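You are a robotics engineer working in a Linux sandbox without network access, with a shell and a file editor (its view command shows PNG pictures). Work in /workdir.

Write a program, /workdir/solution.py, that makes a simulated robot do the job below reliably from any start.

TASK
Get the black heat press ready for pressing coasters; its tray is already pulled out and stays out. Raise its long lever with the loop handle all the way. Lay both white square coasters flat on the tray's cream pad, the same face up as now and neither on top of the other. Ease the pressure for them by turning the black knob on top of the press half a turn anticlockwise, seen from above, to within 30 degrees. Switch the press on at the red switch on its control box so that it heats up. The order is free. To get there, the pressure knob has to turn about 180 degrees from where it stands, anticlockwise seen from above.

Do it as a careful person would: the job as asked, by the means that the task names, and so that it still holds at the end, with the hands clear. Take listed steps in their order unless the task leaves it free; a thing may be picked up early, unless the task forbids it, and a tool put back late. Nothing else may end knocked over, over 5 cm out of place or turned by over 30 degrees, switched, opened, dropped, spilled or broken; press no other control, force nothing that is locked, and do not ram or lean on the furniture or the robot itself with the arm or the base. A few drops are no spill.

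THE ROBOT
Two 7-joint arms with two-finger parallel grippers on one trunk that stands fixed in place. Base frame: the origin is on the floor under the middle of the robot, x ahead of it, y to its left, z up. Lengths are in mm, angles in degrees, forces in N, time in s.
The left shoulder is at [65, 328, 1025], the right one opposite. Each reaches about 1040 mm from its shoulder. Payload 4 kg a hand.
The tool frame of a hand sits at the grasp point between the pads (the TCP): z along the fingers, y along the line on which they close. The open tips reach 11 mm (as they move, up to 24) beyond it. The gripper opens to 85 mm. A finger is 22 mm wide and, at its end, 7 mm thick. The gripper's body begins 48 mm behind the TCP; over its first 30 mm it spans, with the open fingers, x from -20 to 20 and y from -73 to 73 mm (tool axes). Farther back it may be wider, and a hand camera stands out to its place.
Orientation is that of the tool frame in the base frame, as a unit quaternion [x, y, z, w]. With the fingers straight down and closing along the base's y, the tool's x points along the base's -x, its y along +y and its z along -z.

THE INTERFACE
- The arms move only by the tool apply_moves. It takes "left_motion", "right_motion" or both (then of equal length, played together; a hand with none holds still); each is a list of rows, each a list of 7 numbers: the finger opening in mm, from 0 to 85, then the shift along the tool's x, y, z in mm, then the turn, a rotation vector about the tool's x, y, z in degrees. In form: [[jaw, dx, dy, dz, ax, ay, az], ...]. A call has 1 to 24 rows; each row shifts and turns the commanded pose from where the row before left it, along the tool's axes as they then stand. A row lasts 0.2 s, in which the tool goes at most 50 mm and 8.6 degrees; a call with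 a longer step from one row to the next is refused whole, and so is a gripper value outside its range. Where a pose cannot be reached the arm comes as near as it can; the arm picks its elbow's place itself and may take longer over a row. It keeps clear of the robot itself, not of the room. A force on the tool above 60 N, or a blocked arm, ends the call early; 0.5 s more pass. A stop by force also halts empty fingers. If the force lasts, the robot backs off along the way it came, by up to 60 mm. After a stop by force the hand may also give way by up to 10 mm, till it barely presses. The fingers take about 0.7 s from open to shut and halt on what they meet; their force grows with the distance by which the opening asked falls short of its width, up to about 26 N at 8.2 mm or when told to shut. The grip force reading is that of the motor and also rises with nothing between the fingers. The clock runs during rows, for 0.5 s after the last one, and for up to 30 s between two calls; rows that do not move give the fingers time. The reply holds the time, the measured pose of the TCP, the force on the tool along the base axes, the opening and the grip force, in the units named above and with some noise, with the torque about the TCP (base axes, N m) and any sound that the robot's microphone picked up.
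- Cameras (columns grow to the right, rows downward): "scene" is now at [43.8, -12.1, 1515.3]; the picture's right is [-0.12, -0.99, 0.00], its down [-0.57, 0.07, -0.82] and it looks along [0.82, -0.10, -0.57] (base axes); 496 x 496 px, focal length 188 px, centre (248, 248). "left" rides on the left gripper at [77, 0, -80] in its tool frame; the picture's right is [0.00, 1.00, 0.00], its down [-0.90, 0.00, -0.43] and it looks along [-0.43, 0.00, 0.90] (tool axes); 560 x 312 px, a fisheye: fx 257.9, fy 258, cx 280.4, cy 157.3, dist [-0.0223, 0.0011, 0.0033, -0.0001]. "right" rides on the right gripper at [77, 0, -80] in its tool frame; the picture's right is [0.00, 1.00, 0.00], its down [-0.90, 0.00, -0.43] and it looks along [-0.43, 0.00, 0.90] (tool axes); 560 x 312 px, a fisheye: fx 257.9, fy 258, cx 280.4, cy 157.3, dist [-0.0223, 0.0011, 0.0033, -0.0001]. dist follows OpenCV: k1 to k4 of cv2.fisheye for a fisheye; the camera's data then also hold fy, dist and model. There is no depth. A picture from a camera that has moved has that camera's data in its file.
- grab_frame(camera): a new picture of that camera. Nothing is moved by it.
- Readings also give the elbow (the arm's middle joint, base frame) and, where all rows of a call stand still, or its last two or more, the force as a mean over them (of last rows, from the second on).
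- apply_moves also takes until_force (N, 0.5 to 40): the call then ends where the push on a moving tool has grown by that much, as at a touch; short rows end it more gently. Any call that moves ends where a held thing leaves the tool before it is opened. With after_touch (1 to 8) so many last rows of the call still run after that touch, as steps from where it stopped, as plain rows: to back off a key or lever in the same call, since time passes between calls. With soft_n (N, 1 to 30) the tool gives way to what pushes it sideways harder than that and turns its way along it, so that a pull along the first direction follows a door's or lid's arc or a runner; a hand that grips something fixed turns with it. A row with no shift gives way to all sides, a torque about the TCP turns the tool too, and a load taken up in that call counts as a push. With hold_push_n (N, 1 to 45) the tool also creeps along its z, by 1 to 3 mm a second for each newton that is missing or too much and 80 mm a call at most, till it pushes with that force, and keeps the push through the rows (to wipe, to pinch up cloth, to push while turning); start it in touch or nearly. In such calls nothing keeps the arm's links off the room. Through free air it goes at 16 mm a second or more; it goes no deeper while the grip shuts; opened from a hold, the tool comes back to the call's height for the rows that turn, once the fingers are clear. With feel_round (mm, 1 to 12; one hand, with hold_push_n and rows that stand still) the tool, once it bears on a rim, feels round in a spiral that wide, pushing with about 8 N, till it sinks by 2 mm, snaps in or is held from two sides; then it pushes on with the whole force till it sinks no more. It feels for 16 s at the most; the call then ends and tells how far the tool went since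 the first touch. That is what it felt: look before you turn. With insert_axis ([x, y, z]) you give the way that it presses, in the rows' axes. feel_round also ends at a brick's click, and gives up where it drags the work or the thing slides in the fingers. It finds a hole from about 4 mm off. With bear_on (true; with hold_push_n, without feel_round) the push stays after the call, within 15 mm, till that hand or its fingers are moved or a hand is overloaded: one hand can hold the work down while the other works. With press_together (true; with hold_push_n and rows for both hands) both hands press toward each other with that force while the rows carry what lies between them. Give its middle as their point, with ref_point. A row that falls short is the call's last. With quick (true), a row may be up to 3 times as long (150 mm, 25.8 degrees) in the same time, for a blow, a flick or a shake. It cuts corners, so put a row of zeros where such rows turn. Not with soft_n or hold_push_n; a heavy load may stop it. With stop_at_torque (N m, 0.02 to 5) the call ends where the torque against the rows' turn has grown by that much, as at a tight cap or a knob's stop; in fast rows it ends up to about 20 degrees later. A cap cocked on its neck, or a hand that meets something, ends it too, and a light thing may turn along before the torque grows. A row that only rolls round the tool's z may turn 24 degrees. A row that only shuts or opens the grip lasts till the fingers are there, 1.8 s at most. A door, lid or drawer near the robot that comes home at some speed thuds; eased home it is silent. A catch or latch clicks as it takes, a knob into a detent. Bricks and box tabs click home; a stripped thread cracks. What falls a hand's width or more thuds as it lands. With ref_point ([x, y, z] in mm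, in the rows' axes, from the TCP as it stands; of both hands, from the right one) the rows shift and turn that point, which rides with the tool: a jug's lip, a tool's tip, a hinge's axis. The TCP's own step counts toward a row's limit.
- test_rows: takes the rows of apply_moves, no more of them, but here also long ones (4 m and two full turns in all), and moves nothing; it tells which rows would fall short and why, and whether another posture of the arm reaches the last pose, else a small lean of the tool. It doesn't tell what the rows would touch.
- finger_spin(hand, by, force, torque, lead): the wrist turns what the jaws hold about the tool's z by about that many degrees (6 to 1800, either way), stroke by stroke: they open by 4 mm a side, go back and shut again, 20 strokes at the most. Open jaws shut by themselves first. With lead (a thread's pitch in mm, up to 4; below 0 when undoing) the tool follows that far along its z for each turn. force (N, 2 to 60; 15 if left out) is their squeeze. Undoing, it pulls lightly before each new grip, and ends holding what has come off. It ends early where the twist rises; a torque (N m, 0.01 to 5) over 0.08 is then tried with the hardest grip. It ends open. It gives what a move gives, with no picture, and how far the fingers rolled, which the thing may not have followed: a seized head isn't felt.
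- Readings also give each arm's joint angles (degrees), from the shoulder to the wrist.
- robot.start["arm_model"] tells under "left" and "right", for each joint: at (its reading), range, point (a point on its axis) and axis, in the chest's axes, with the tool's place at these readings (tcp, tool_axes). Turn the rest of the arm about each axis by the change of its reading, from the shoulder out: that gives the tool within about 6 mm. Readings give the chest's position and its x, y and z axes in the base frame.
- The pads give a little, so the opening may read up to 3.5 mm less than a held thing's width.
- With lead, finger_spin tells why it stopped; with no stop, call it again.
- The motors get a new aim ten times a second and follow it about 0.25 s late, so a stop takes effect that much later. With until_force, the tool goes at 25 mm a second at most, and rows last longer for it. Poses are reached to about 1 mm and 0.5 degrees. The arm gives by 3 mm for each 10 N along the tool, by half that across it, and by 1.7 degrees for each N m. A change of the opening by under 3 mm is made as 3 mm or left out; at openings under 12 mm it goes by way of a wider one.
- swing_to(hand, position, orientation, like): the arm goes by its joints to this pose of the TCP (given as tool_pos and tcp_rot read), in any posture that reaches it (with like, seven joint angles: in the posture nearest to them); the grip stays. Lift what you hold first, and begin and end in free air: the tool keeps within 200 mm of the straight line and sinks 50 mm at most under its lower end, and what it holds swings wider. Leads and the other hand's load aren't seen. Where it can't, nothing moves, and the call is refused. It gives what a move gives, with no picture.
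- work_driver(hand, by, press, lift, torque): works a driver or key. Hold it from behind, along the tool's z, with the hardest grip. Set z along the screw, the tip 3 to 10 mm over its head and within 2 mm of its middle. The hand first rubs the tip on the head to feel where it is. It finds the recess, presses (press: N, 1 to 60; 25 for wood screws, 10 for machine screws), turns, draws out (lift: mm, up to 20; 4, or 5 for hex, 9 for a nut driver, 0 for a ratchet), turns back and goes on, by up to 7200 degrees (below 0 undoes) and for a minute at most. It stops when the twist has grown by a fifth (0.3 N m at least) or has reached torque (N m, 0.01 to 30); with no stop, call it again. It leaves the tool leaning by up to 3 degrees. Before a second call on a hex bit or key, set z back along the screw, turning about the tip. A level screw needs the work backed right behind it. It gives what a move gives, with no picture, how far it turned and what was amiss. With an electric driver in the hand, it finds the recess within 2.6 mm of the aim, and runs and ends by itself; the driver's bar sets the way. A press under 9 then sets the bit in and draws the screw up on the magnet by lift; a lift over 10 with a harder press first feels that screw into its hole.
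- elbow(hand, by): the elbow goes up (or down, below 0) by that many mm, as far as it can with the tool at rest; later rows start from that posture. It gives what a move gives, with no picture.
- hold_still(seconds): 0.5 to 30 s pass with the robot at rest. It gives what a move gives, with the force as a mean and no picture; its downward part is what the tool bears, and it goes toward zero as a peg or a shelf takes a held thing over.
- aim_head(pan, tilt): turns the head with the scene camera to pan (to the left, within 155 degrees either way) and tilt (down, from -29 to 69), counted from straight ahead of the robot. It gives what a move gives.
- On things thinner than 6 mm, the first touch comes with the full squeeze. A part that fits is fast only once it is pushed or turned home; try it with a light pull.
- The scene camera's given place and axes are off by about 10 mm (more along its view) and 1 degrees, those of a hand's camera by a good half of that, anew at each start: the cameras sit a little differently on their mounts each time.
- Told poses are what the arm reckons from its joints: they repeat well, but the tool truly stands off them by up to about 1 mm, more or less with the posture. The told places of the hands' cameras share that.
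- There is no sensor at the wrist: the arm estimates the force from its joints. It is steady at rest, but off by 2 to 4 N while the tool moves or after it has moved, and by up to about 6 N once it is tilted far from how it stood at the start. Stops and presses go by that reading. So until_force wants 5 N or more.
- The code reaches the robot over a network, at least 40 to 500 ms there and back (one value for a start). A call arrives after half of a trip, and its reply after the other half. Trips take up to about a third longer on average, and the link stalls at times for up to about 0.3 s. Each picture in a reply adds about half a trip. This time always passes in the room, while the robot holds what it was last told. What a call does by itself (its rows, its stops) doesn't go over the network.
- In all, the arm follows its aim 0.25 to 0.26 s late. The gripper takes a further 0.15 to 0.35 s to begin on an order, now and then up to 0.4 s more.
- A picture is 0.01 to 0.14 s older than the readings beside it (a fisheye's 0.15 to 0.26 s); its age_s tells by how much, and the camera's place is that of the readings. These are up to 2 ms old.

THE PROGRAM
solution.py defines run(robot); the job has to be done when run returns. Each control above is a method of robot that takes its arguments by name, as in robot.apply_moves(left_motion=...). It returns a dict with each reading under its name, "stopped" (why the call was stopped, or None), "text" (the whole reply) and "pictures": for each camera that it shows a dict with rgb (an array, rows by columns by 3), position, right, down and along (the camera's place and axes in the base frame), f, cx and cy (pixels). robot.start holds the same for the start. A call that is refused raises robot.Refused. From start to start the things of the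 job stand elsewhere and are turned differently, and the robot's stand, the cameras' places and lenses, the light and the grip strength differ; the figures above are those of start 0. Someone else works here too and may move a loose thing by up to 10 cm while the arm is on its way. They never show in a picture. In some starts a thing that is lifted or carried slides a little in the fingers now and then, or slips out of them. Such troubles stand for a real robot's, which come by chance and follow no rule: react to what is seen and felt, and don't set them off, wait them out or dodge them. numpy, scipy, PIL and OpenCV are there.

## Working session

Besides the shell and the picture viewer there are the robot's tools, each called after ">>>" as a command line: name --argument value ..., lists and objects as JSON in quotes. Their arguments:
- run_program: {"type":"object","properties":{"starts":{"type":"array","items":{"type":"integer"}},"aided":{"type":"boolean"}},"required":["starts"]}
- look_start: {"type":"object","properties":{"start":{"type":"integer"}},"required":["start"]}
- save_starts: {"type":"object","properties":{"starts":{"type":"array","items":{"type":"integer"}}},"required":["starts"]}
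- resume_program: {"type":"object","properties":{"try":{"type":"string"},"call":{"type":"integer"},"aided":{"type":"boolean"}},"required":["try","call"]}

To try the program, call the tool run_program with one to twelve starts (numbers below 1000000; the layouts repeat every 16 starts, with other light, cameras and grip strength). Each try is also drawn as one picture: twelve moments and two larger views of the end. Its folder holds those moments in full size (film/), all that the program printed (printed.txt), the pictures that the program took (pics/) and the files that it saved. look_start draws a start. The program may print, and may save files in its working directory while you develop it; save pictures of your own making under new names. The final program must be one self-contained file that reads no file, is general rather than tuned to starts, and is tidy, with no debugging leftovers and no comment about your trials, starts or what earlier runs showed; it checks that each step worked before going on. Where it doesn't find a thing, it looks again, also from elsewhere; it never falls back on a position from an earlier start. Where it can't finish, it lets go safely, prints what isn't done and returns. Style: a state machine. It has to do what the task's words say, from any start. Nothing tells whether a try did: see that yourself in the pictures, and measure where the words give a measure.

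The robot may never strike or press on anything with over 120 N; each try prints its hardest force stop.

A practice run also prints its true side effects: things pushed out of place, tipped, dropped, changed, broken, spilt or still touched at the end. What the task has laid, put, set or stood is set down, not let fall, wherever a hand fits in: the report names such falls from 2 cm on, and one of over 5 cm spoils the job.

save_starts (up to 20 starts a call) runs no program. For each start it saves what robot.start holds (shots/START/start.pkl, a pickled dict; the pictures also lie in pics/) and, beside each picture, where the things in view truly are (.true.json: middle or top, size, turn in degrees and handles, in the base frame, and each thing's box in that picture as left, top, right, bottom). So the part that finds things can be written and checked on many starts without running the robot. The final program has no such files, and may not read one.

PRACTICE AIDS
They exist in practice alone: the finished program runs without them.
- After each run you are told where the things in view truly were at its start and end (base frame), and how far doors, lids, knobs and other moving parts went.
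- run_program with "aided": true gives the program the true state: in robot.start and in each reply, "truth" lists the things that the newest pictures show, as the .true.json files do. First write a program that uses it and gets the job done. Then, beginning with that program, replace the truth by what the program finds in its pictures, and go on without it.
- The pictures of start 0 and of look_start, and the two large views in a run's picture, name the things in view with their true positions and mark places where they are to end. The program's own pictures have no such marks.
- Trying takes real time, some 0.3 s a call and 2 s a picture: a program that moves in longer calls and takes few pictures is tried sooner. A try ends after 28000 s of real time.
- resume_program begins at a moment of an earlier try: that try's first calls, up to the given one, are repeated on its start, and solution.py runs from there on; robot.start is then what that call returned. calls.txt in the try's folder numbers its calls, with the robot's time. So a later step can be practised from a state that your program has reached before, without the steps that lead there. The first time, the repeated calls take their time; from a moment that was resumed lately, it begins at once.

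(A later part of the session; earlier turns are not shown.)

```bash
cd /workdir; cmp solution.py dev/sol.py && echo same; ls -l --time-style=full-iso solution.py; for d in runs/026_*; do echo "$d: $(cat $d/printed.txt | tr '\n' ' ')"; done; ls runs/026_start200 runs/026_start200/film; head -5 runs/026_start200/calls.txt; grep -n -E "open\(|import os|pickle|truth|DEBUG|imwrite" solution.py
```

```text
same
-rw-r--r-- 1 agent agent 49348 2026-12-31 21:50:13.454545569 +0000 solution.py
runs/026_start200: The press is ready. 
runs/026_start201: The press is ready. 
runs/026_start202: The press is ready. 
runs/026_start203: The press is ready. 
runs/026_start204: The press is ready. 
runs/026_start205: The press is ready. 
runs/026_start206: The press is ready. 
runs/026_start207: The press is ready. 
runs/026_start208: The press is ready. 
runs/026_start209: The press is ready. 
runs/026_start210: The press is ready. 
runs/026_start211: The press is ready. 
runs/026_start200:
calls.txt
film
film.png
pics
printed.txt
solution.py

runs/026_start200/film:
00_0s.png
01_20s.png
02_43s.png
03_62s.png
04_86s.png
05_105s.png
06_136s.png
07_162s.png
08_205s.png
09_246s.png
10_306s.png
11_358s.png
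1 0.1 s grab_frame
2 7.6 s swing_to
3 7.7 s grab_frame
4 11.0 s apply_moves
5 11.2 s grab_frame
```

View /workdir/runs/026_start203/film.png

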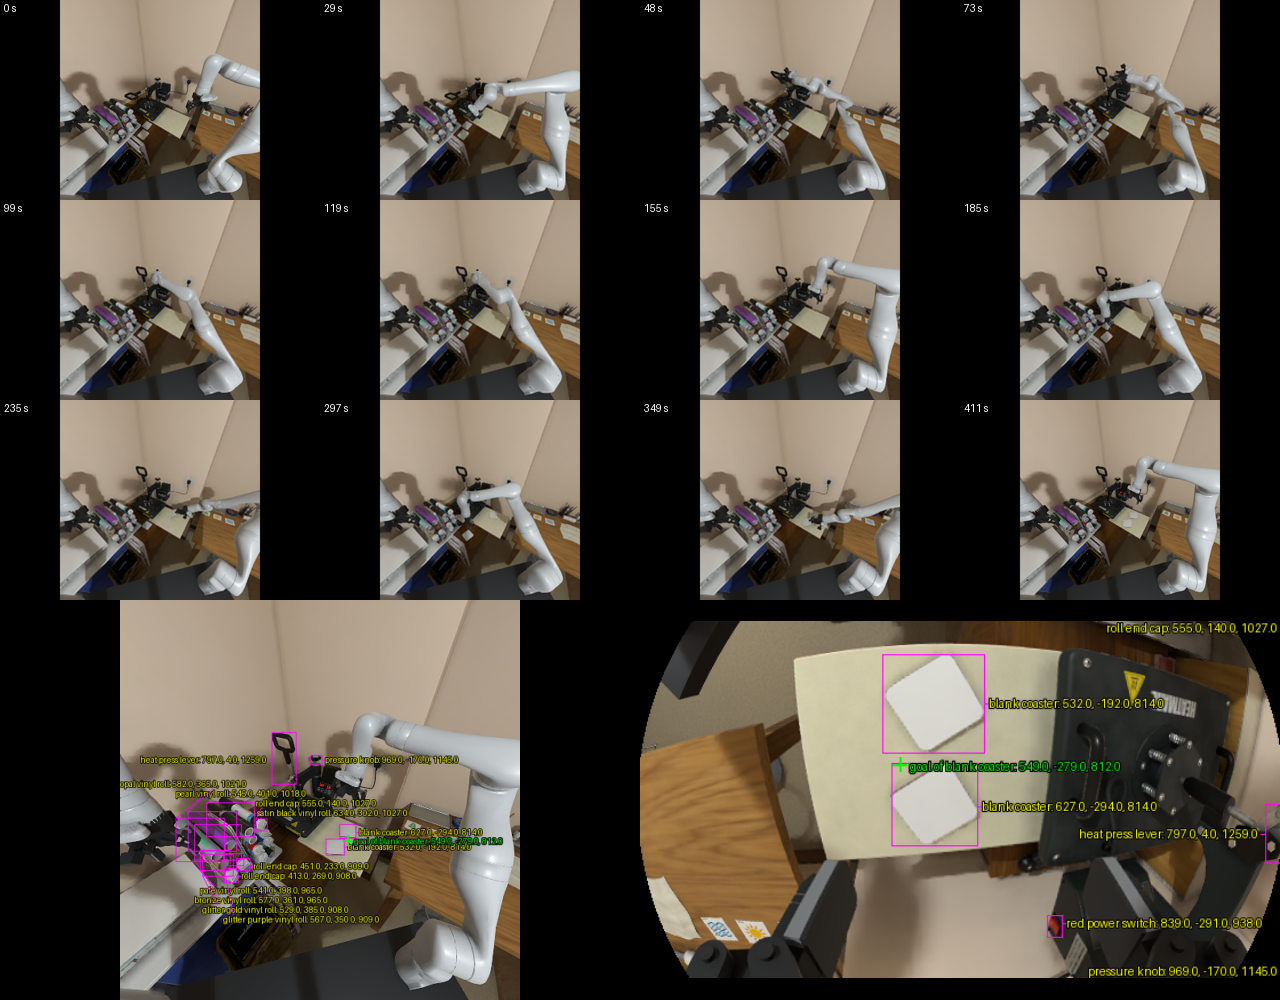

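```bash
cd /workdir; python3 - <<'E'
from PIL import Image, ImageDraw
import glob
ds=sorted(glob.glob('runs/026_*'))
W,H=427,267
out=Image.new('RGB',(3*W,4*H))
for i,d in enumerate(ds):
    im=Image.open(d+'/film.png').convert('RGB').crop((640,600,1280,1000)).resize((W,H))
    ImageDraw.Draw(im).text((4,2),d[-8:],fill='white')
    out.paste(im,((i%3)*W,(i//3)*H))
out.save('dev/ends026.png')
E
```

```text
(no output)
```

View /workdir/dev/ends026.png

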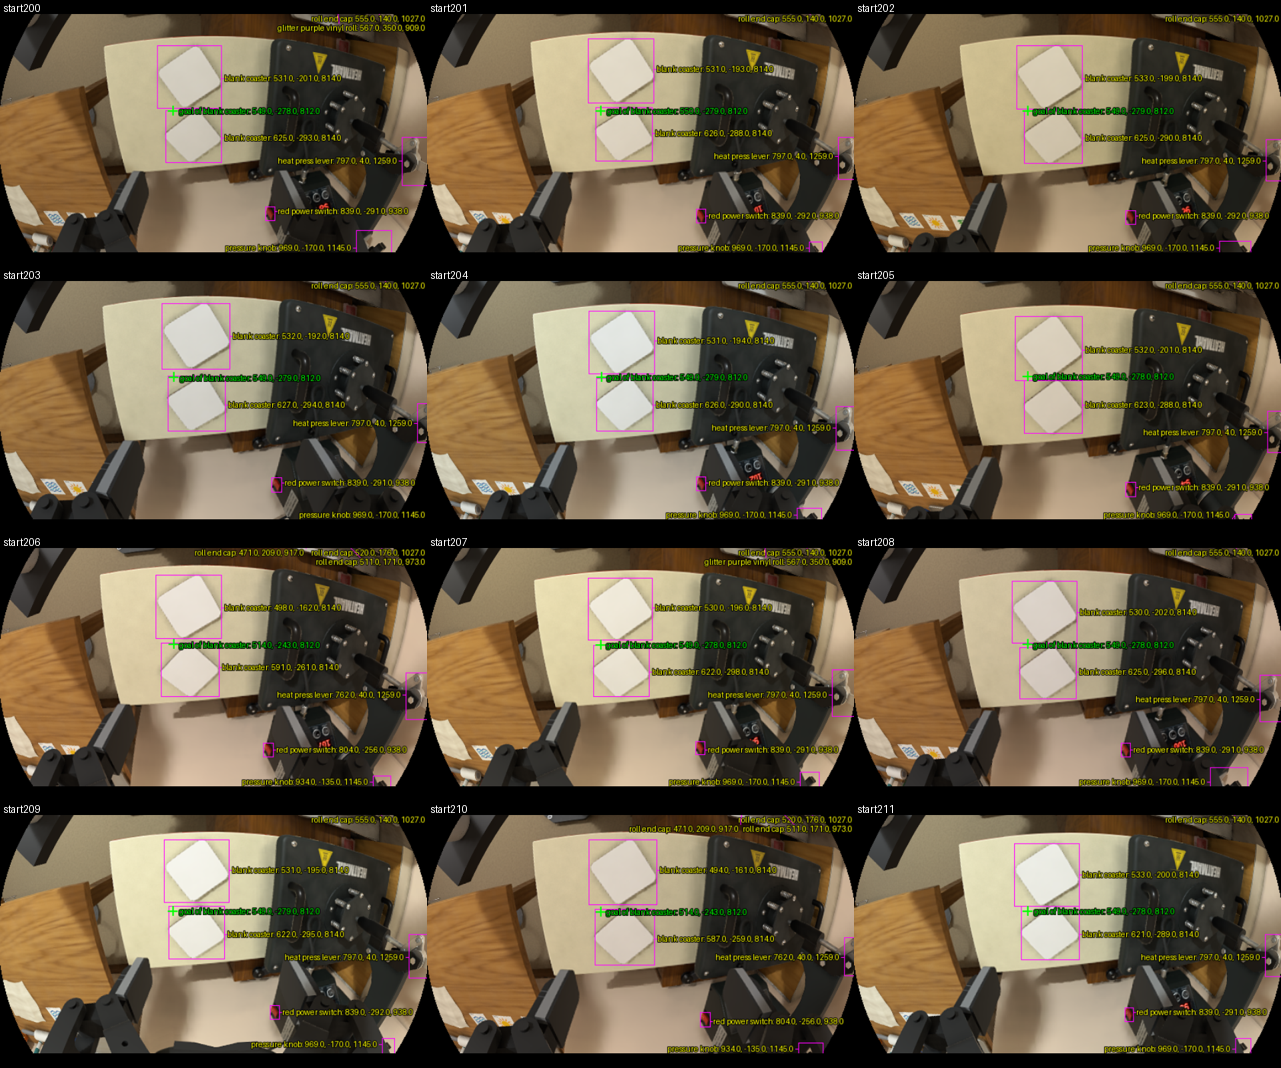

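>>> run_program --starts '[113,126]'

```text
start 113: the program ran to its end; ended at 354 s after 163 calls; force stops 0; side effects: none; picture: runs/027_start113/film.png
truly, at the start (base frame, mm): heat press lever middle [704.0, 98.0, 1115.0], turned to -0.0 degrees (shut 0.0, open 75.0); blank coaster middle [481.0, 65.0, 722.0], turned -48.0 degrees; heat press pad top [549.0, -279.0, 812.0], turned -45.0 degrees; blank coaster middle [606.0, 11.0, 722.0], turned 133.0 degrees; pressure knob middle [969.0, -170.0, 1145.0], turned to -0.0 degrees (shut -270.0, open 270.0); pearl vinyl roll middle [545.0, 401.0, 1018.0], turned -45.0 degrees; roll end cap middle [413.0, 269.0, 908.0], turned -45.0 degrees; opal vinyl roll middle [582.0, 365.0, 1021.0], turned -45.0 degrees; pale vinyl roll middle [541.0, 398.0, 965.0], turned -45.0 degrees; roll end cap middle [451.0, 233.0, 909.0], turned -45.0 degrees; bronze vinyl roll middle [577.0, 361.0, 965.0], turned -45.0 degrees; glitter gold vinyl roll middle [529.0, 385.0, 908.0], turned -45.0 degrees; satin black vinyl roll middle [634.0, 302.0, 1027.0], turned -45.0 degrees; roll end cap middle [555.0, 140.0, 1027.0], turned -45.0 degrees; glitter purple vinyl roll middle [567.0, 350.0, 909.0], turned -45.0 degrees; roll end cap middle [507.0, 174.0, 917.0], turned -45.0 degrees
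truly, at the end (base frame, mm): heat press lever middle [797.0, 4.0, 1259.0], turned to 74.9 degrees (shut 0.0, open 75.0); blank coaster middle [625.0, -296.0, 814.0], turned -13.0 degrees; heat press pad top [549.0, -279.0, 812.0], turned -45.0 degrees; blank coaster middle [536.0, -195.0, 814.0], turned 150.0 degrees; pressure knob middle [969.0, -170.0, 1145.0], turned to -180.6 degrees (shut -270.0, open 270.0); red power switch middle [839.0, -292.0, 938.0], turned to 22.0 degrees (shut 0.0, open 22.0); pearl vinyl roll middle [545.0, 401.0, 1018.0], turned -45.0 degrees; roll end cap middle [413.0, 269.0, 908.0], turned -45.0 degrees; opal vinyl roll middle [582.0, 365.0, 1021.0], turned -45.0 degrees; pale vinyl roll middle [541.0, 398.0, 965.0], turned -45.0 degrees; roll end cap middle [451.0, 233.0, 909.0], turned -45.0 degrees; bronze vinyl roll middle [577.0, 361.0, 965.0], turned -45.0 degrees; glitter gold vinyl roll middle [529.0, 385.0, 908.0], turned -45.0 degrees; satin black vinyl roll middle [634.0, 302.0, 1027.0], turned -45.0 degrees; roll end cap middle [555.0, 140.0, 1027.0], turned -45.0 degrees; glitter purple vinyl roll middle [567.0, 350.0, 909.0], turned -45.0 degrees
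truly, parts that move: heat press lever turns from 0 (shut) to 75 (open) degrees: -0 at the start, -0 to 75 on the way, 74.9 at the end; pressure knob turns from -270 (shut) to 270 (open) degrees: -0 at the start, -181 to 0.5 on the way, -180.6 at the end; red power switch turns from 0 (shut) to 22 (open) degrees: -0 at the start, -0 to 22 on the way, 22 at the end; heat press tray slides from 0 (shut) to 310 (open) mm: 310 at the start, 310 to 310 on the way, 310 at the end; heat press start key slides from 0 (shut) to 2 (open) mm: -0 at the start, -0 to -0 on the way, -0 at the end; heat press plus key slides from 0 (shut) to 2 (open) mm: -0 at the start, -0 to -0 on the way, -0 at the end; toggle link turns from -3 (shut) to 140 (open) degrees: -0 at the start, -0 to 132.8 on the way, 132.7 at the end; heat press swing arm turns from 0 (shut) to 46 (open) degrees: -0 at the start, -0 to -0 on the way, -0 at the end
The press is ready.

start 126: the program ran to its end; ended at 327 s after 173 calls; force stops 0; side effects: none; picture: runs/027_start126/film.png
truly, at the start (base frame, mm): heat press lever middle [669.0, 134.0, 1115.0], turned to -0.0 degrees (shut 0.0, open 75.0); blank coaster middle [499.0, 151.0, 722.0], turned 140.0 degrees; heat press pad top [514.0, -243.0, 812.0], turned -45.0 degrees; blank coaster middle [544.0, 35.0, 722.0], turned -45.0 degrees; pressure knob middle [934.0, -135.0, 1145.0], turned to -0.0 degrees (shut -270.0, open 270.0); pearl vinyl roll middle [509.0, 436.0, 1018.0], turned -45.0 degrees; opal vinyl roll middle [547.0, 400.0, 1021.0], turned -45.0 degrees; roll end cap middle [378.0, 304.0, 908.0], turned -45.0 degrees; pale vinyl roll middle [505.0, 433.0, 965.0], turned -45.0 degrees; roll end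 cap middle [416.0, 269.0, 909.0], turned -45.0 degrees; roll end cap middle [520.0, 176.0, 1027.0], turned -45.0 degrees; bronze vinyl roll middle [542.0, 396.0, 965.0], turned -45.0 degrees; satin black vinyl roll middle [598.0, 337.0, 1027.0], turned -45.0 degrees; roll end cap middle [511.0, 171.0, 973.0], turned -45.0 degrees; roll end cap middle [471.0, 209.0, 917.0], turned -45.0 degrees; glitter gold vinyl roll middle [494.0, 420.0, 908.0], turned -45.0 degrees
truly, at the end (base frame, mm): heat press lever middle [762.0, 40.0, 1259.0], turned to 74.9 degrees (shut 0.0, open 75.0); blank coaster middle [587.0, -254.0, 814.0], turned 170.0 degrees; heat press pad top [514.0, -243.0, 812.0], turned -45.0 degrees; blank coaster middle [497.0, -161.0, 814.0], turned -13.0 degrees; pressure knob middle [934.0, -135.0, 1145.0], turned to -179.8 degrees (shut -270.0, open 270.0); red power switch middle [804.0, -256.0, 938.0], turned to 22.0 degrees (shut 0.0, open 22.0); pearl vinyl roll middle [509.0, 436.0, 1018.0], turned -45.0 degrees; opal vinyl roll middle [547.0, 400.0, 1021.0], turned -45.0 degrees; roll end cap middle [378.0, 304.0, 908.0], turned -45.0 degrees; pale vinyl roll middle [505.0, 433.0, 965.0], turned -45.0 degrees; roll end cap middle [416.0, 269.0, 909.0], turned -45.0 degrees; roll end cap middle [520.0, 176.0, 1027.0], turned -45.0 degrees; bronze vinyl roll middle [542.0, 396.0, 965.0], turned -45.0 degrees; satin black vinyl roll middle [598.0, 337.0, 1027.0], turned -45.0 degrees; roll end cap middle [511.0, 171.0, 973.0], turned -45.0 degrees; roll end cap middle [471.0, 209.0, 917.0], turned -45.0 degrees
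truly, parts that move: heat press lever turns from 0 (shut) to 75 (open) degrees: -0 at the start, -0 to 75 on the way, 74.9 at the end; pressure knob turns from -270 (shut) to 270 (open) degrees: -0 at the start, -180.1 to 0.9 on the way, -179.8 at the end; red power switch turns from 0 (shut) to 22 (open) degrees: -0 at the start, -0 to 22 on the way, 22 at the end; heat press tray slides from 0 (shut) to 310 (open) mm: 310 at the start, 310 to 310 on the way, 310 at the end; heat press start key slides from 0 (shut) to 2 (open) mm: -0 at the start, -0 to -0 on the way, -0 at the end; toggle link turns from -3 (shut) to 140 (open) degrees: -0 at the start, -0 to 132.8 on the way, 132.7 at the end; heat press swing arm turns from 0 (shut) to 46 (open) degrees: -0 at the start, -0 to -0 on the way, -0 at the end; lifting collar slides from -4 (shut) to 4 (open) mm: 0 at the start, -2 to 0 on the way, -2 at the end
The press is ready.
```

>>> run_program --starts '[212,213,214,215,216,217,218,219,220,221,222,223]'

```text
start 212: the program ran to its end; ended at 316 s after 170 calls; force stops 0; side effects: none; picture: runs/028_start212/film.png
truly, at the start (base frame, mm): heat press lever middle [704.0, 98.0, 1115.0], turned to -0.0 degrees (shut 0.0, open 75.0); blank coaster middle [537.0, 112.0, 722.0], turned -134.0 degrees; heat press pad top [549.0, -279.0, 812.0], turned -45.0 degrees; blank coaster middle [580.0, 0.0, 722.0], turned -45.0 degrees; pressure knob middle [969.0, -170.0, 1145.0], turned to -0.0 degrees (shut -270.0, open 270.0); red power switch middle [839.0, -292.0, 937.0], turned to -0.0 degrees (shut 0.0, open 22.0); pearl vinyl roll middle [545.0, 401.0, 1018.0], turned -45.0 degrees; roll end cap middle [413.0, 269.0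, 908.0], turned -45.0 degrees; opal vinyl roll middle [582.0, 365.0, 1021.0], turned -45.0 degrees; pale vinyl roll middle [541.0, 398.0, 965.0], turned -45.0 degrees; roll end cap middle [451.0, 233.0, 909.0], turned -45.0 degrees; bronze vinyl roll middle [577.0, 361.0, 965.0], turned -45.0 degrees; glitter gold vinyl roll middle [529.0, 385.0, 908.0], turned -45.0 degrees; satin black vinyl roll middle [634.0, 302.0, 1027.0], turned -45.0 degrees; roll end cap middle [555.0, 140.0, 1027.0], turned -45.0 degrees; glitter purple vinyl roll middle [567.0, 350.0, 909.0], turned -45.0 degrees
truly, at the end (base frame, mm): heat press lever middle [797.0, 4.0, 1259.0], turned to 74.9 degrees (shut 0.0, open 75.0); blank coaster middle [622.0, -290.0, 814.0], turned -100.0 degrees; heat press pad top [550.0, -279.0, 812.0], turned -45.0 degrees; blank coaster middle [530.0, -203.0, 814.0], turned -13.0 degrees; pressure knob middle [969.0, -170.0, 1145.0], turned to -177.9 degrees (shut -270.0, open 270.0); red power switch middle [839.0, -292.0, 938.0], turned to 22.0 degrees (shut 0.0, open 22.0); pearl vinyl roll middle [545.0, 401.0, 1018.0], turned -45.0 degrees; roll end cap middle [413.0, 269.0, 908.0], turned -45.0 degrees; opal vinyl roll middle [582.0, 365.0, 1021.0], turned -45.0 degrees; pale vinyl roll middle [541.0, 398.0, 965.0], turned -45.0 degrees; roll end cap middle [451.0, 233.0, 909.0], turned -45.0 degrees; bronze vinyl roll middle [577.0, 361.0, 965.0], turned -45.0 degrees; glitter gold vinyl roll middle [529.0, 385.0, 908.0], turned -45.0 degrees; satin black vinyl roll middle [634.0, 302.0, 1027.0], turned -45.0 degrees; roll end cap middle [555.0, 140.0, 1027.0], turned -45.0 degrees; glitter purple vinyl roll middle [567.0, 350.0, 909.0], turned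 -45.0 degrees
truly, parts that move: heat press lever turns from 0 (shut) to 75 (open) degrees: -0 at the start, -0 to 75 on the way, 74.9 at the end; pressure knob turns from -270 (shut) to 270 (open) degrees: -0 at the start, -178.3 to 0.8 on the way, -177.9 at the end; red power switch turns from 0 (shut) to 22 (open) degrees: -0 at the start, -0 to 22 on the way, 22 at the end; heat press tray slides from 0 (shut) to 310 (open) mm: 310 at the start, 310 to 310 on the way, 310 at the end; heat press start key slides from 0 (shut) to 2 (open) mm: -0 at the start, -0 to -0 on the way, -0 at the end; heat press plus key slides from 0 (shut) to 2 (open) mm: -0 at the start, -0 to -0 on the way, -0 at the end; toggle link turns from -3 (shut) to 140 (open) degrees: -0 at the start, -0 to 132.8 on the way, 132.7 at the end; heat press swing arm turns from 0 (shut) to 46 (open) degrees: -0 at the start, -0 to -0 on the way, -0 at the end
The press is ready.

start 213: the program ran to its end; ended at 340 s after 158 calls; force stops 0; side effects: none; picture: runs/028_start213/film.png
truly, at the start (base frame, mm): heat press lever middle [704.0, 98.0, 1115.0], turned to -0.0 degrees (shut 0.0, open 75.0); blank coaster middle [484.0, 75.0, 722.0], turned 50.0 degrees; heat press pad top [549.0, -278.0, 812.0], turned -45.0 degrees; blank coaster middle [580.0, 0.0, 722.0], turned -45.0 degrees; pressure knob middle [969.0, -170.0, 1145.0], turned to -0.0 degrees (shut -270.0, open 270.0); pearl vinyl roll middle [545.0, 401.0, 1018.0], turned -45.0 degrees; roll end cap middle [413.0, 269.0, 908.0], turned -45.0 degrees; opal vinyl roll middle [582.0, 365.0, 1021.0], turned -45.0 degrees; pale vinyl roll middle [541.0, 398.0, 965.0], turned -45.0 degrees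; roll end cap middle [451.0, 233.0, 909.0], turned -45.0 degrees; bronze vinyl roll middle [577.0, 361.0, 965.0], turned -45.0 degrees; glitter gold vinyl roll middle [529.0, 385.0, 908.0], turned -45.0 degrees; satin black vinyl roll middle [634.0, 302.0, 1027.0], turned -45.0 degrees; roll end cap middle [555.0, 140.0, 1027.0], turned -45.0 degrees; glitter purple vinyl roll middle [567.0, 350.0, 909.0], turned -45.0 degrees; roll end cap middle [507.0, 174.0, 917.0], turned -45.0 degrees
truly, at the end (base frame, mm): heat press lever middle [797.0, 4.0, 1259.0], turned to 74.9 degrees (shut 0.0, open 75.0); blank coaster middle [627.0, -290.0, 814.0], turned 80.0 degrees; heat press pad top [549.0, -278.0, 812.0], turned -45.0 degrees; blank coaster middle [531.0, -201.0, 814.0], turned -15.0 degrees; pressure knob middle [969.0, -170.0, 1145.0], turned to -178.0 degrees (shut -270.0, open 270.0); pearl vinyl roll middle [545.0, 401.0, 1018.0], turned -45.0 degrees; roll end cap middle [413.0, 269.0, 908.0], turned -45.0 degrees; opal vinyl roll middle [582.0, 365.0, 1021.0], turned -45.0 degrees; pale vinyl roll middle [541.0, 398.0, 965.0], turned -45.0 degrees; roll end cap middle [451.0, 233.0, 909.0], turned -45.0 degrees; bronze vinyl roll middle [577.0, 361.0, 965.0], turned -45.0 degrees; glitter gold vinyl roll middle [529.0, 385.0, 908.0], turned -45.0 degrees; satin black vinyl roll middle [634.0, 302.0, 1027.0], turned -45.0 degrees; roll end cap middle [555.0, 140.0, 1027.0], turned -45.0 degrees; glitter purple vinyl roll middle [567.0, 350.0, 909.0], turned -45.0 degrees; roll end cap middle [507.0, 174.0, 917.0], turned -45.0 degrees
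truly, parts that move: heat press lever turns from 0 (shut) to 75 (open) degrees: -0 at the start, -0 to 75 on the way, 74.9 at the end; pressure knob turns from -270 (shut) to 270 (open) degrees: -0 at the start, -178.4 to 1 on the way, -178 at the end; heat press tray slides from 0 (shut) to 310 (open) mm: 310 at the start, 310 to 310 on the way, 310 at the end; red power switch turns from 0 (shut) to 22 (open) degrees: -0 at the start, -0 to 22 on the way, 22 at the end; heat press start key slides from 0 (shut) to 2 (open) mm: -0 at the start, -0 to -0 on the way, -0 at the end; heat press plus key slides from 0 (shut) to 2 (open) mm: -0 at the start, -0 to -0 on the way, -0 at the end; toggle link turns from -3 (shut) to 140 (open) degrees: -0 at the start, -0 to 132.8 on the way, 132.7 at the end; heat press swing arm turns from 0 (shut) to 46 (open) degrees: -0 at the start, -0 to -0 on the way, -0 at the end
The press is ready.

start 214: the program ran to its end; ended at 317 s after 173 calls; force stops 0; side effects: none; picture: runs/028_start214/film.png
truly, at the start (base frame, mm): heat press lever middle [704.0, 98.0, 1115.0], turned to -0.0 degrees (shut 0.0, open 75.0); blank coaster middle [524.0, 110.0, 722.0], turned 148.0 degrees; heat press pad top [549.0, -278.0, 812.0], turned -45.0 degrees; blank coaster middle [580.0, 0.0, 722.0], turned -45.0 degrees; pressure knob middle [969.0, -170.0, 1145.0], turned to -0.0 degrees (shut -270.0, open 270.0); red power switch middle [839.0, -292.0, 937.0], turned to -0.0 degrees (shut 0.0, open 22.0); pearl vinyl roll middle [545.0, 401.0, 1018.0], turned -45.0 degrees; roll end cap middle [413.0, 269.0, 908.0], turned -45.0 degrees; opal vinyl roll middle [582.0, 365.0, 1021.0], turned -45.0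 degrees; pale vinyl roll middle [541.0, 398.0, 965.0], turned -45.0 degrees; roll end cap middle [451.0, 233.0, 909.0], turned -45.0 degrees; bronze vinyl roll middle [577.0, 361.0, 965.0], turned -45.0 degrees; glitter gold vinyl roll middle [529.0, 385.0, 908.0], turned -45.0 degrees; satin black vinyl roll middle [634.0, 302.0, 1027.0], turned -45.0 degrees; roll end cap middle [555.0, 140.0, 1027.0], turned -45.0 degrees; glitter purple vinyl roll middle [567.0, 350.0, 909.0], turned -45.0 degrees
truly, at the end (base frame, mm): heat press lever middle [797.0, 4.0, 1259.0], turned to 75.0 degrees (shut 0.0, open 75.0); blank coaster middle [622.0, -290.0, 814.0], turned 169.0 degrees; heat press pad top [549.0, -278.0, 812.0], turned -45.0 degrees; blank coaster middle [528.0, -199.0, 814.0], turned -11.0 degrees; pressure knob middle [969.0, -170.0, 1145.0], turned to -180.2 degrees (shut -270.0, open 270.0); red power switch middle [839.0, -291.0, 938.0], turned to 22.0 degrees (shut 0.0, open 22.0); pearl vinyl roll middle [545.0, 401.0, 1018.0], turned -45.0 degrees; roll end cap middle [413.0, 269.0, 908.0], turned -45.0 degrees; opal vinyl roll middle [582.0, 365.0, 1021.0], turned -45.0 degrees; pale vinyl roll middle [541.0, 398.0, 965.0], turned -45.0 degrees; roll end cap middle [451.0, 233.0, 909.0], turned -45.0 degrees; bronze vinyl roll middle [577.0, 361.0, 965.0], turned -45.0 degrees; glitter gold vinyl roll middle [529.0, 385.0, 908.0], turned -45.0 degrees; satin black vinyl roll middle [634.0, 302.0, 1027.0], turned -45.0 degrees; roll end cap middle [555.0, 140.0, 1027.0], turned -45.0 degrees; glitter purple vinyl roll middle [567.0, 350.0, 909.0], turned -45.0 degrees
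truly, parts that move: heat press lever turns from 0 (shut) to 75 (open) degrees: -0 at the start, -0 to 75 on the way, 75 at the end; pressure knob turns from -270 (shut) to 270 (open) degrees: -0 at the start, -180.5 to 0.8 on the way, -180.2 at the end; red power switch turns from 0 (shut) to 22 (open) degrees: -0 at the start, -0 to 22 on the way, 22 at the end; heat press tray slides from 0 (shut) to 310 (open) mm: 310 at the start, 310 to 310 on the way, 310 at the end; heat press start key slides from 0 (shut) to 2 (open) mm: -0 at the start, -0 to -0 on the way, -0 at the end; heat press plus key slides from 0 (shut) to 2 (open) mm: -0 at the start, -0 to -0 on the way, -0 at the end; toggle link turns from -3 (shut) to 140 (open) degrees: -0 at the start, -0 to 132.8 on the way, 132.7 at the end; heat press swing arm turns from 0 (shut) to 46 (open) degrees: -0 at the start, -0 to -0 on the way, -0 at the end
The press is ready.

start 215: the program ran to its end; ended at 344 s after 169 calls; force stops 0; side effects: none; picture: runs/028_start215/film.png
truly, at the start (base frame, mm): heat press lever middle [669.0, 134.0, 1115.0], turned to -0.0 degrees (shut 0.0, open 75.0); blank coaster middle [474.0, 113.0, 722.0], turned -45.0 degrees; heat press pad top [514.0, -243.0, 812.0], turned -45.0 degrees; blank coaster middle [596.0, 73.0, 722.0], turned 43.0 degrees; pressure knob middle [934.0, -135.0, 1145.0], turned to -0.0 degrees (shut -270.0, open 270.0); red power switch middle [803.0, -257.0, 937.0], turned to -0.0 degrees (shut 0.0, open 22.0); pearl vinyl roll middle [509.0, 436.0, 1018.0], turned -45.0 degrees; opal vinyl roll middle [547.0, 400.0, 1021.0], turned -45.0 degrees; roll end cap middle [378.0, 304.0, 908.0], turned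 -45.0 degrees; pale vinyl roll middle [505.0, 433.0, 965.0], turned -45.0 degrees; roll end cap middle [416.0, 269.0, 909.0], turned -45.0 degrees; roll end cap middle [520.0, 176.0, 1027.0], turned -45.0 degrees; bronze vinyl roll middle [542.0, 396.0, 965.0], turned -45.0 degrees; satin black vinyl roll middle [598.0, 337.0, 1027.0], turned -45.0 degrees; roll end cap middle [511.0, 171.0, 973.0], turned -45.0 degrees; roll end cap middle [471.0, 209.0, 917.0], turned -45.0 degrees
truly, at the end (base frame, mm): heat press lever middle [762.0, 40.0, 1259.0], turned to 74.9 degrees (shut 0.0, open 75.0); blank coaster middle [589.0, -260.0, 814.0], turned -12.0 degrees; heat press pad top [514.0, -243.0, 812.0], turned -45.0 degrees; blank coaster middle [496.0, -158.0, 814.0], turned 75.0 degrees; pressure knob middle [934.0, -135.0, 1145.0], turned to -181.2 degrees (shut -270.0, open 270.0); red power switch middle [804.0, -256.0, 938.0], turned to 22.0 degrees (shut 0.0, open 22.0); pearl vinyl roll middle [509.0, 436.0, 1018.0], turned -45.0 degrees; opal vinyl roll middle [547.0, 400.0, 1021.0], turned -45.0 degrees; roll end cap middle [378.0, 304.0, 908.0], turned -45.0 degrees; pale vinyl roll middle [505.0, 433.0, 965.0], turned -45.0 degrees; roll end cap middle [416.0, 269.0, 909.0], turned -45.0 degrees; roll end cap middle [520.0, 176.0, 1027.0], turned -45.0 degrees; bronze vinyl roll middle [542.0, 396.0, 965.0], turned -45.0 degrees; satin black vinyl roll middle [598.0, 337.0, 1027.0], turned -45.0 degrees; roll end cap middle [511.0, 171.0, 973.0], turned -45.0 degrees; roll end cap middle [471.0, 209.0, 917.0], turned -45.0 degrees
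truly, parts that move: heat press lever turns from 0 (shut) to 75 (open) degrees: -0 at the start, -0 to 75 on the way, 74.9 at the end; pressure knob turns from -270 (shut) to 270 (open) degrees: -0 at the start, -181.6 to 0.8 on the way, -181.2 at the end; red power switch turns from 0 (shut) to 22 (open) degrees: -0 at the start, -0 to 22 on the way, 22 at the end; heat press tray slides from 0 (shut) to 310 (open) mm: 310 at the start, 310 to 310 on the way, 310 at the end; heat press start key slides from 0 (shut) to 2 (open) mm: -0 at the start, -0 to -0 on the way, -0 at the end; toggle link turns from -3 (shut) to 140 (open) degrees: -0 at the start, -0 to 132.8 on the way, 132.7 at the end; heat press swing arm turns from 0 (shut) to 46 (open) degrees: -0 at the start, -0 to -0 on the way, -0 at the end; heat press mode key slides from 0 (shut) to 2 (open) mm: -0 at the start, -0 to -0 on the way, -0 at the end
The press is ready.

start 216: the program ran to its end; ended at 320 s after 170 calls; force stops 0; side effects: none; picture: runs/028_start216/film.png
truly, at the start (base frame, mm): heat press lever middle [704.0, 98.0, 1115.0], turned to -0.0 degrees (shut 0.0, open 75.0); blank coaster middle [496.0, 91.0, 722.0], turned 139.0 degrees; heat press pad top [549.0, -279.0, 812.0], turned -45.0 degrees; blank coaster middle [580.0, 0.0, 722.0], turned -45.0 degrees; pressure knob middle [969.0, -170.0, 1145.0], turned to -0.0 degrees (shut -270.0, open 270.0); red power switch middle [839.0, -292.0, 937.0], turned to -0.0 degrees (shut 0.0, open 22.0); pearl vinyl roll middle [545.0, 401.0, 1018.0], turned -45.0 degrees; roll end cap middle [413.0, 269.0, 908.0], turned -45.0 degrees; opal vinyl roll middle [582.0, 365.0, 1021.0], turned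 -45.0 degrees; pale vinyl roll middle [541.0, 398.0, 965.0], turned -45.0 degrees; roll end cap middle [451.0, 233.0, 909.0], turned -45.0 degrees; bronze vinyl roll middle [577.0, 361.0, 965.0], turned -45.0 degrees; glitter gold vinyl roll middle [529.0, 385.0, 908.0], turned -45.0 degrees; satin black vinyl roll middle [634.0, 302.0, 1027.0], turned -45.0 degrees; roll end cap middle [555.0, 140.0, 1027.0], turned -45.0 degrees; glitter purple vinyl roll middle [567.0, 350.0, 909.0], turned -45.0 degrees
truly, at the end (base frame, mm): heat press lever middle [797.0, 4.0, 1259.0], turned to 75.0 degrees (shut 0.0, open 75.0); blank coaster middle [623.0, -292.0, 814.0], turned 169.0 degrees; heat press pad top [549.0, -279.0, 812.0], turned -45.0 degrees; blank coaster middle [529.0, -199.0, 814.0], turned -14.0 degrees; pressure knob middle [969.0, -170.0, 1145.0], turned to -180.1 degrees (shut -270.0, open 270.0); red power switch middle [839.0, -292.0, 938.0], turned to 22.0 degrees (shut 0.0, open 22.0); pearl vinyl roll middle [545.0, 401.0, 1018.0], turned -45.0 degrees; roll end cap middle [413.0, 269.0, 908.0], turned -45.0 degrees; opal vinyl roll middle [582.0, 365.0, 1021.0], turned -45.0 degrees; pale vinyl roll middle [541.0, 398.0, 965.0], turned -45.0 degrees; roll end cap middle [451.0, 233.0, 909.0], turned -45.0 degrees; bronze vinyl roll middle [577.0, 361.0, 965.0], turned -45.0 degrees; glitter gold vinyl roll middle [529.0, 385.0, 908.0], turned -45.0 degrees; satin black vinyl roll middle [634.0, 302.0, 1027.0], turned -45.0 degrees; roll end cap middle [555.0, 140.0, 1027.0], turned -45.0 degrees; glitter purple vinyl roll middle [567.0, 350.0, 909.0], turned -45.0 degrees
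truly, parts that move: heat press lever turns from 0 (shut) to 75 (open) degrees: -0 at the start, -0 to 75 on the way, 75 at the end; pressure knob turns from -270 (shut) to 270 (open) degrees: -0 at the start, -180.4 to 0.7 on the way, -180.1 at the end; red power switch turns from 0 (shut) to 22 (open) degrees: -0 at the start, -0 to 22 on the way, 22 at the end; heat press tray slides from 0 (shut) to 310 (open) mm: 310 at the start, 310 to 310 on the way, 310 at the end; heat press start key slides from 0 (shut) to 2 (open) mm: -0 at the start, -0 to -0 on the way, -0 at the end; heat press plus key slides from 0 (shut) to 2 (open) mm: -0 at the start, -0 to -0 on the way, -0 at the end; toggle link turns from -3 (shut) to 140 (open) degrees: -0 at the start, -0 to 132.8 on the way, 132.7 at the end; heat press swing arm turns from 0 (shut) to 46 (open) degrees: -0 at the start, -0 to -0 on the way, -0 at the end
The press is ready.

start 217: the program ran to its end; ended at 356 s after 190 calls; force stops 0; side effects: none; picture: runs/028_start217/film.png
truly, at the start (base frame, mm): heat press lever middle [704.0, 98.0, 1115.0], turned to -0.0 degrees (shut 0.0, open 75.0); blank coaster middle [513.0, 99.0, 722.0], turned -144.0 degrees; heat press pad top [549.0, -279.0, 812.0], turned -45.0 degrees; blank coaster middle [580.0, 0.0, 722.0], turned -45.0 degrees; pressure knob middle [969.0, -170.0, 1145.0], turned to -0.0 degrees (shut -270.0, open 270.0); red power switch middle [839.0, -292.0, 937.0], turned to -0.0 degrees (shut 0.0, open 22.0); pearl vinyl roll middle [545.0, 401.0, 1018.0], turned -45.0 degrees; roll end cap middle [413.0, 269.0, 908.0], turned -45.0 degrees; opal vinyl roll middle [582.0, 365.0, 1021.0], turned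 -45.0 degrees; pale vinyl roll middle [541.0, 398.0, 965.0], turned -45.0 degrees; roll end cap middle [451.0, 233.0, 909.0], turned -45.0 degrees; bronze vinyl roll middle [577.0, 361.0, 965.0], turned -45.0 degrees; glitter gold vinyl roll middle [529.0, 385.0, 908.0], turned -45.0 degrees; satin black vinyl roll middle [634.0, 302.0, 1027.0], turned -45.0 degrees; roll end cap middle [555.0, 140.0, 1027.0], turned -45.0 degrees; glitter purple vinyl roll middle [567.0, 350.0, 909.0], turned -45.0 degrees
truly, at the end (base frame, mm): heat press lever middle [797.0, 4.0, 1259.0], turned to 75.0 degrees (shut 0.0, open 75.0); blank coaster middle [628.0, -284.0, 814.0], turned -108.0 degrees; heat press pad top [549.0, -279.0, 812.0], turned -45.0 degrees; blank coaster middle [530.0, -201.0, 814.0], turned -14.0 degrees; pressure knob middle [969.0, -170.0, 1145.0], turned to -180.3 degrees (shut -270.0, open 270.0); red power switch middle [839.0, -292.0, 938.0], turned to 22.0 degrees (shut 0.0, open 22.0); pearl vinyl roll middle [545.0, 401.0, 1018.0], turned -45.0 degrees; roll end cap middle [413.0, 269.0, 908.0], turned -45.0 degrees; opal vinyl roll middle [582.0, 365.0, 1021.0], turned -45.0 degrees; pale vinyl roll middle [541.0, 398.0, 965.0], turned -45.0 degrees; roll end cap middle [451.0, 233.0, 909.0], turned -45.0 degrees; bronze vinyl roll middle [577.0, 361.0, 965.0], turned -45.0 degrees; glitter gold vinyl roll middle [529.0, 385.0, 908.0], turned -45.0 degrees; satin black vinyl roll middle [634.0, 302.0, 1027.0], turned -45.0 degrees; roll end cap middle [555.0, 140.0, 1027.0], turned -45.0 degrees; glitter purple vinyl roll middle [567.0, 350.0, 909.0], turned -45.0 degrees
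truly, parts that move: heat press lever turns from 0 (shut) to 75 (open) degrees: -0 at the start, -0 to 75 on the way, 75 at the end; pressure knob turns from -270 (shut) to 270 (open) degrees: -0 at the start, -180.6 to 0.4 on the way, -180.3 at the end; red power switch turns from 0 (shut) to 22 (open) degrees: -0 at the start, -0 to 22 on the way, 22 at the end; heat press tray slides from 0 (shut) to 310 (open) mm: 310 at the start, 310 to 310 on the way, 310 at the end; heat press start key slides from 0 (shut) to 2 (open) mm: -0 at the start, -0 to -0 on the way, -0 at the end; heat press plus key slides from 0 (shut) to 2 (open) mm: -0 at the start, -0 to -0 on the way, -0 at the end; toggle link turns from -3 (shut) to 140 (open) degrees: -0 at the start, -0 to 132.8 on the way, 132.7 at the end; heat press swing arm turns from 0 (shut) to 46 (open) degrees: -0 at the start, -0 to -0 on the way, -0 at the end
The press is ready.

start 218: the program ran to its end; ended at 310 s after 161 calls; force stops 0; side effects: none; picture: runs/028_start218/film.png
truly, at the start (base frame, mm): heat press lever middle [704.0, 98.0, 1115.0], turned to -0.0 degrees (shut 0.0, open 75.0); blank coaster middle [518.0, 110.0, 722.0], turned -141.0 degrees; heat press pad top [549.0, -279.0, 812.0], turned -45.0 degrees; blank coaster middle [580.0, 0.0, 722.0], turned -45.0 degrees; pressure knob middle [969.0, -170.0, 1145.0], turned to -0.0 degrees (shut -270.0, open 270.0); red power switch middle [839.0, -292.0, 937.0], turned to -0.0 degrees (shut 0.0, open 22.0); pearl vinyl roll middle [545.0, 401.0, 1018.0], turned -45.0 degrees; roll end cap middle [413.0, 269.0, 908.0], turned -45.0 degrees; opal vinyl roll middle [582.0, 365.0, 1021.0], turned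 -45.0 degrees; pale vinyl roll middle [541.0, 398.0, 965.0], turned -45.0 degrees; roll end cap middle [451.0, 233.0, 909.0], turned -45.0 degrees; bronze vinyl roll middle [577.0, 361.0, 965.0], turned -45.0 degrees; glitter gold vinyl roll middle [529.0, 385.0, 908.0], turned -45.0 degrees; satin black vinyl roll middle [634.0, 302.0, 1027.0], turned -45.0 degrees; roll end cap middle [555.0, 140.0, 1027.0], turned -45.0 degrees; glitter purple vinyl roll middle [567.0, 350.0, 909.0], turned -45.0 degrees
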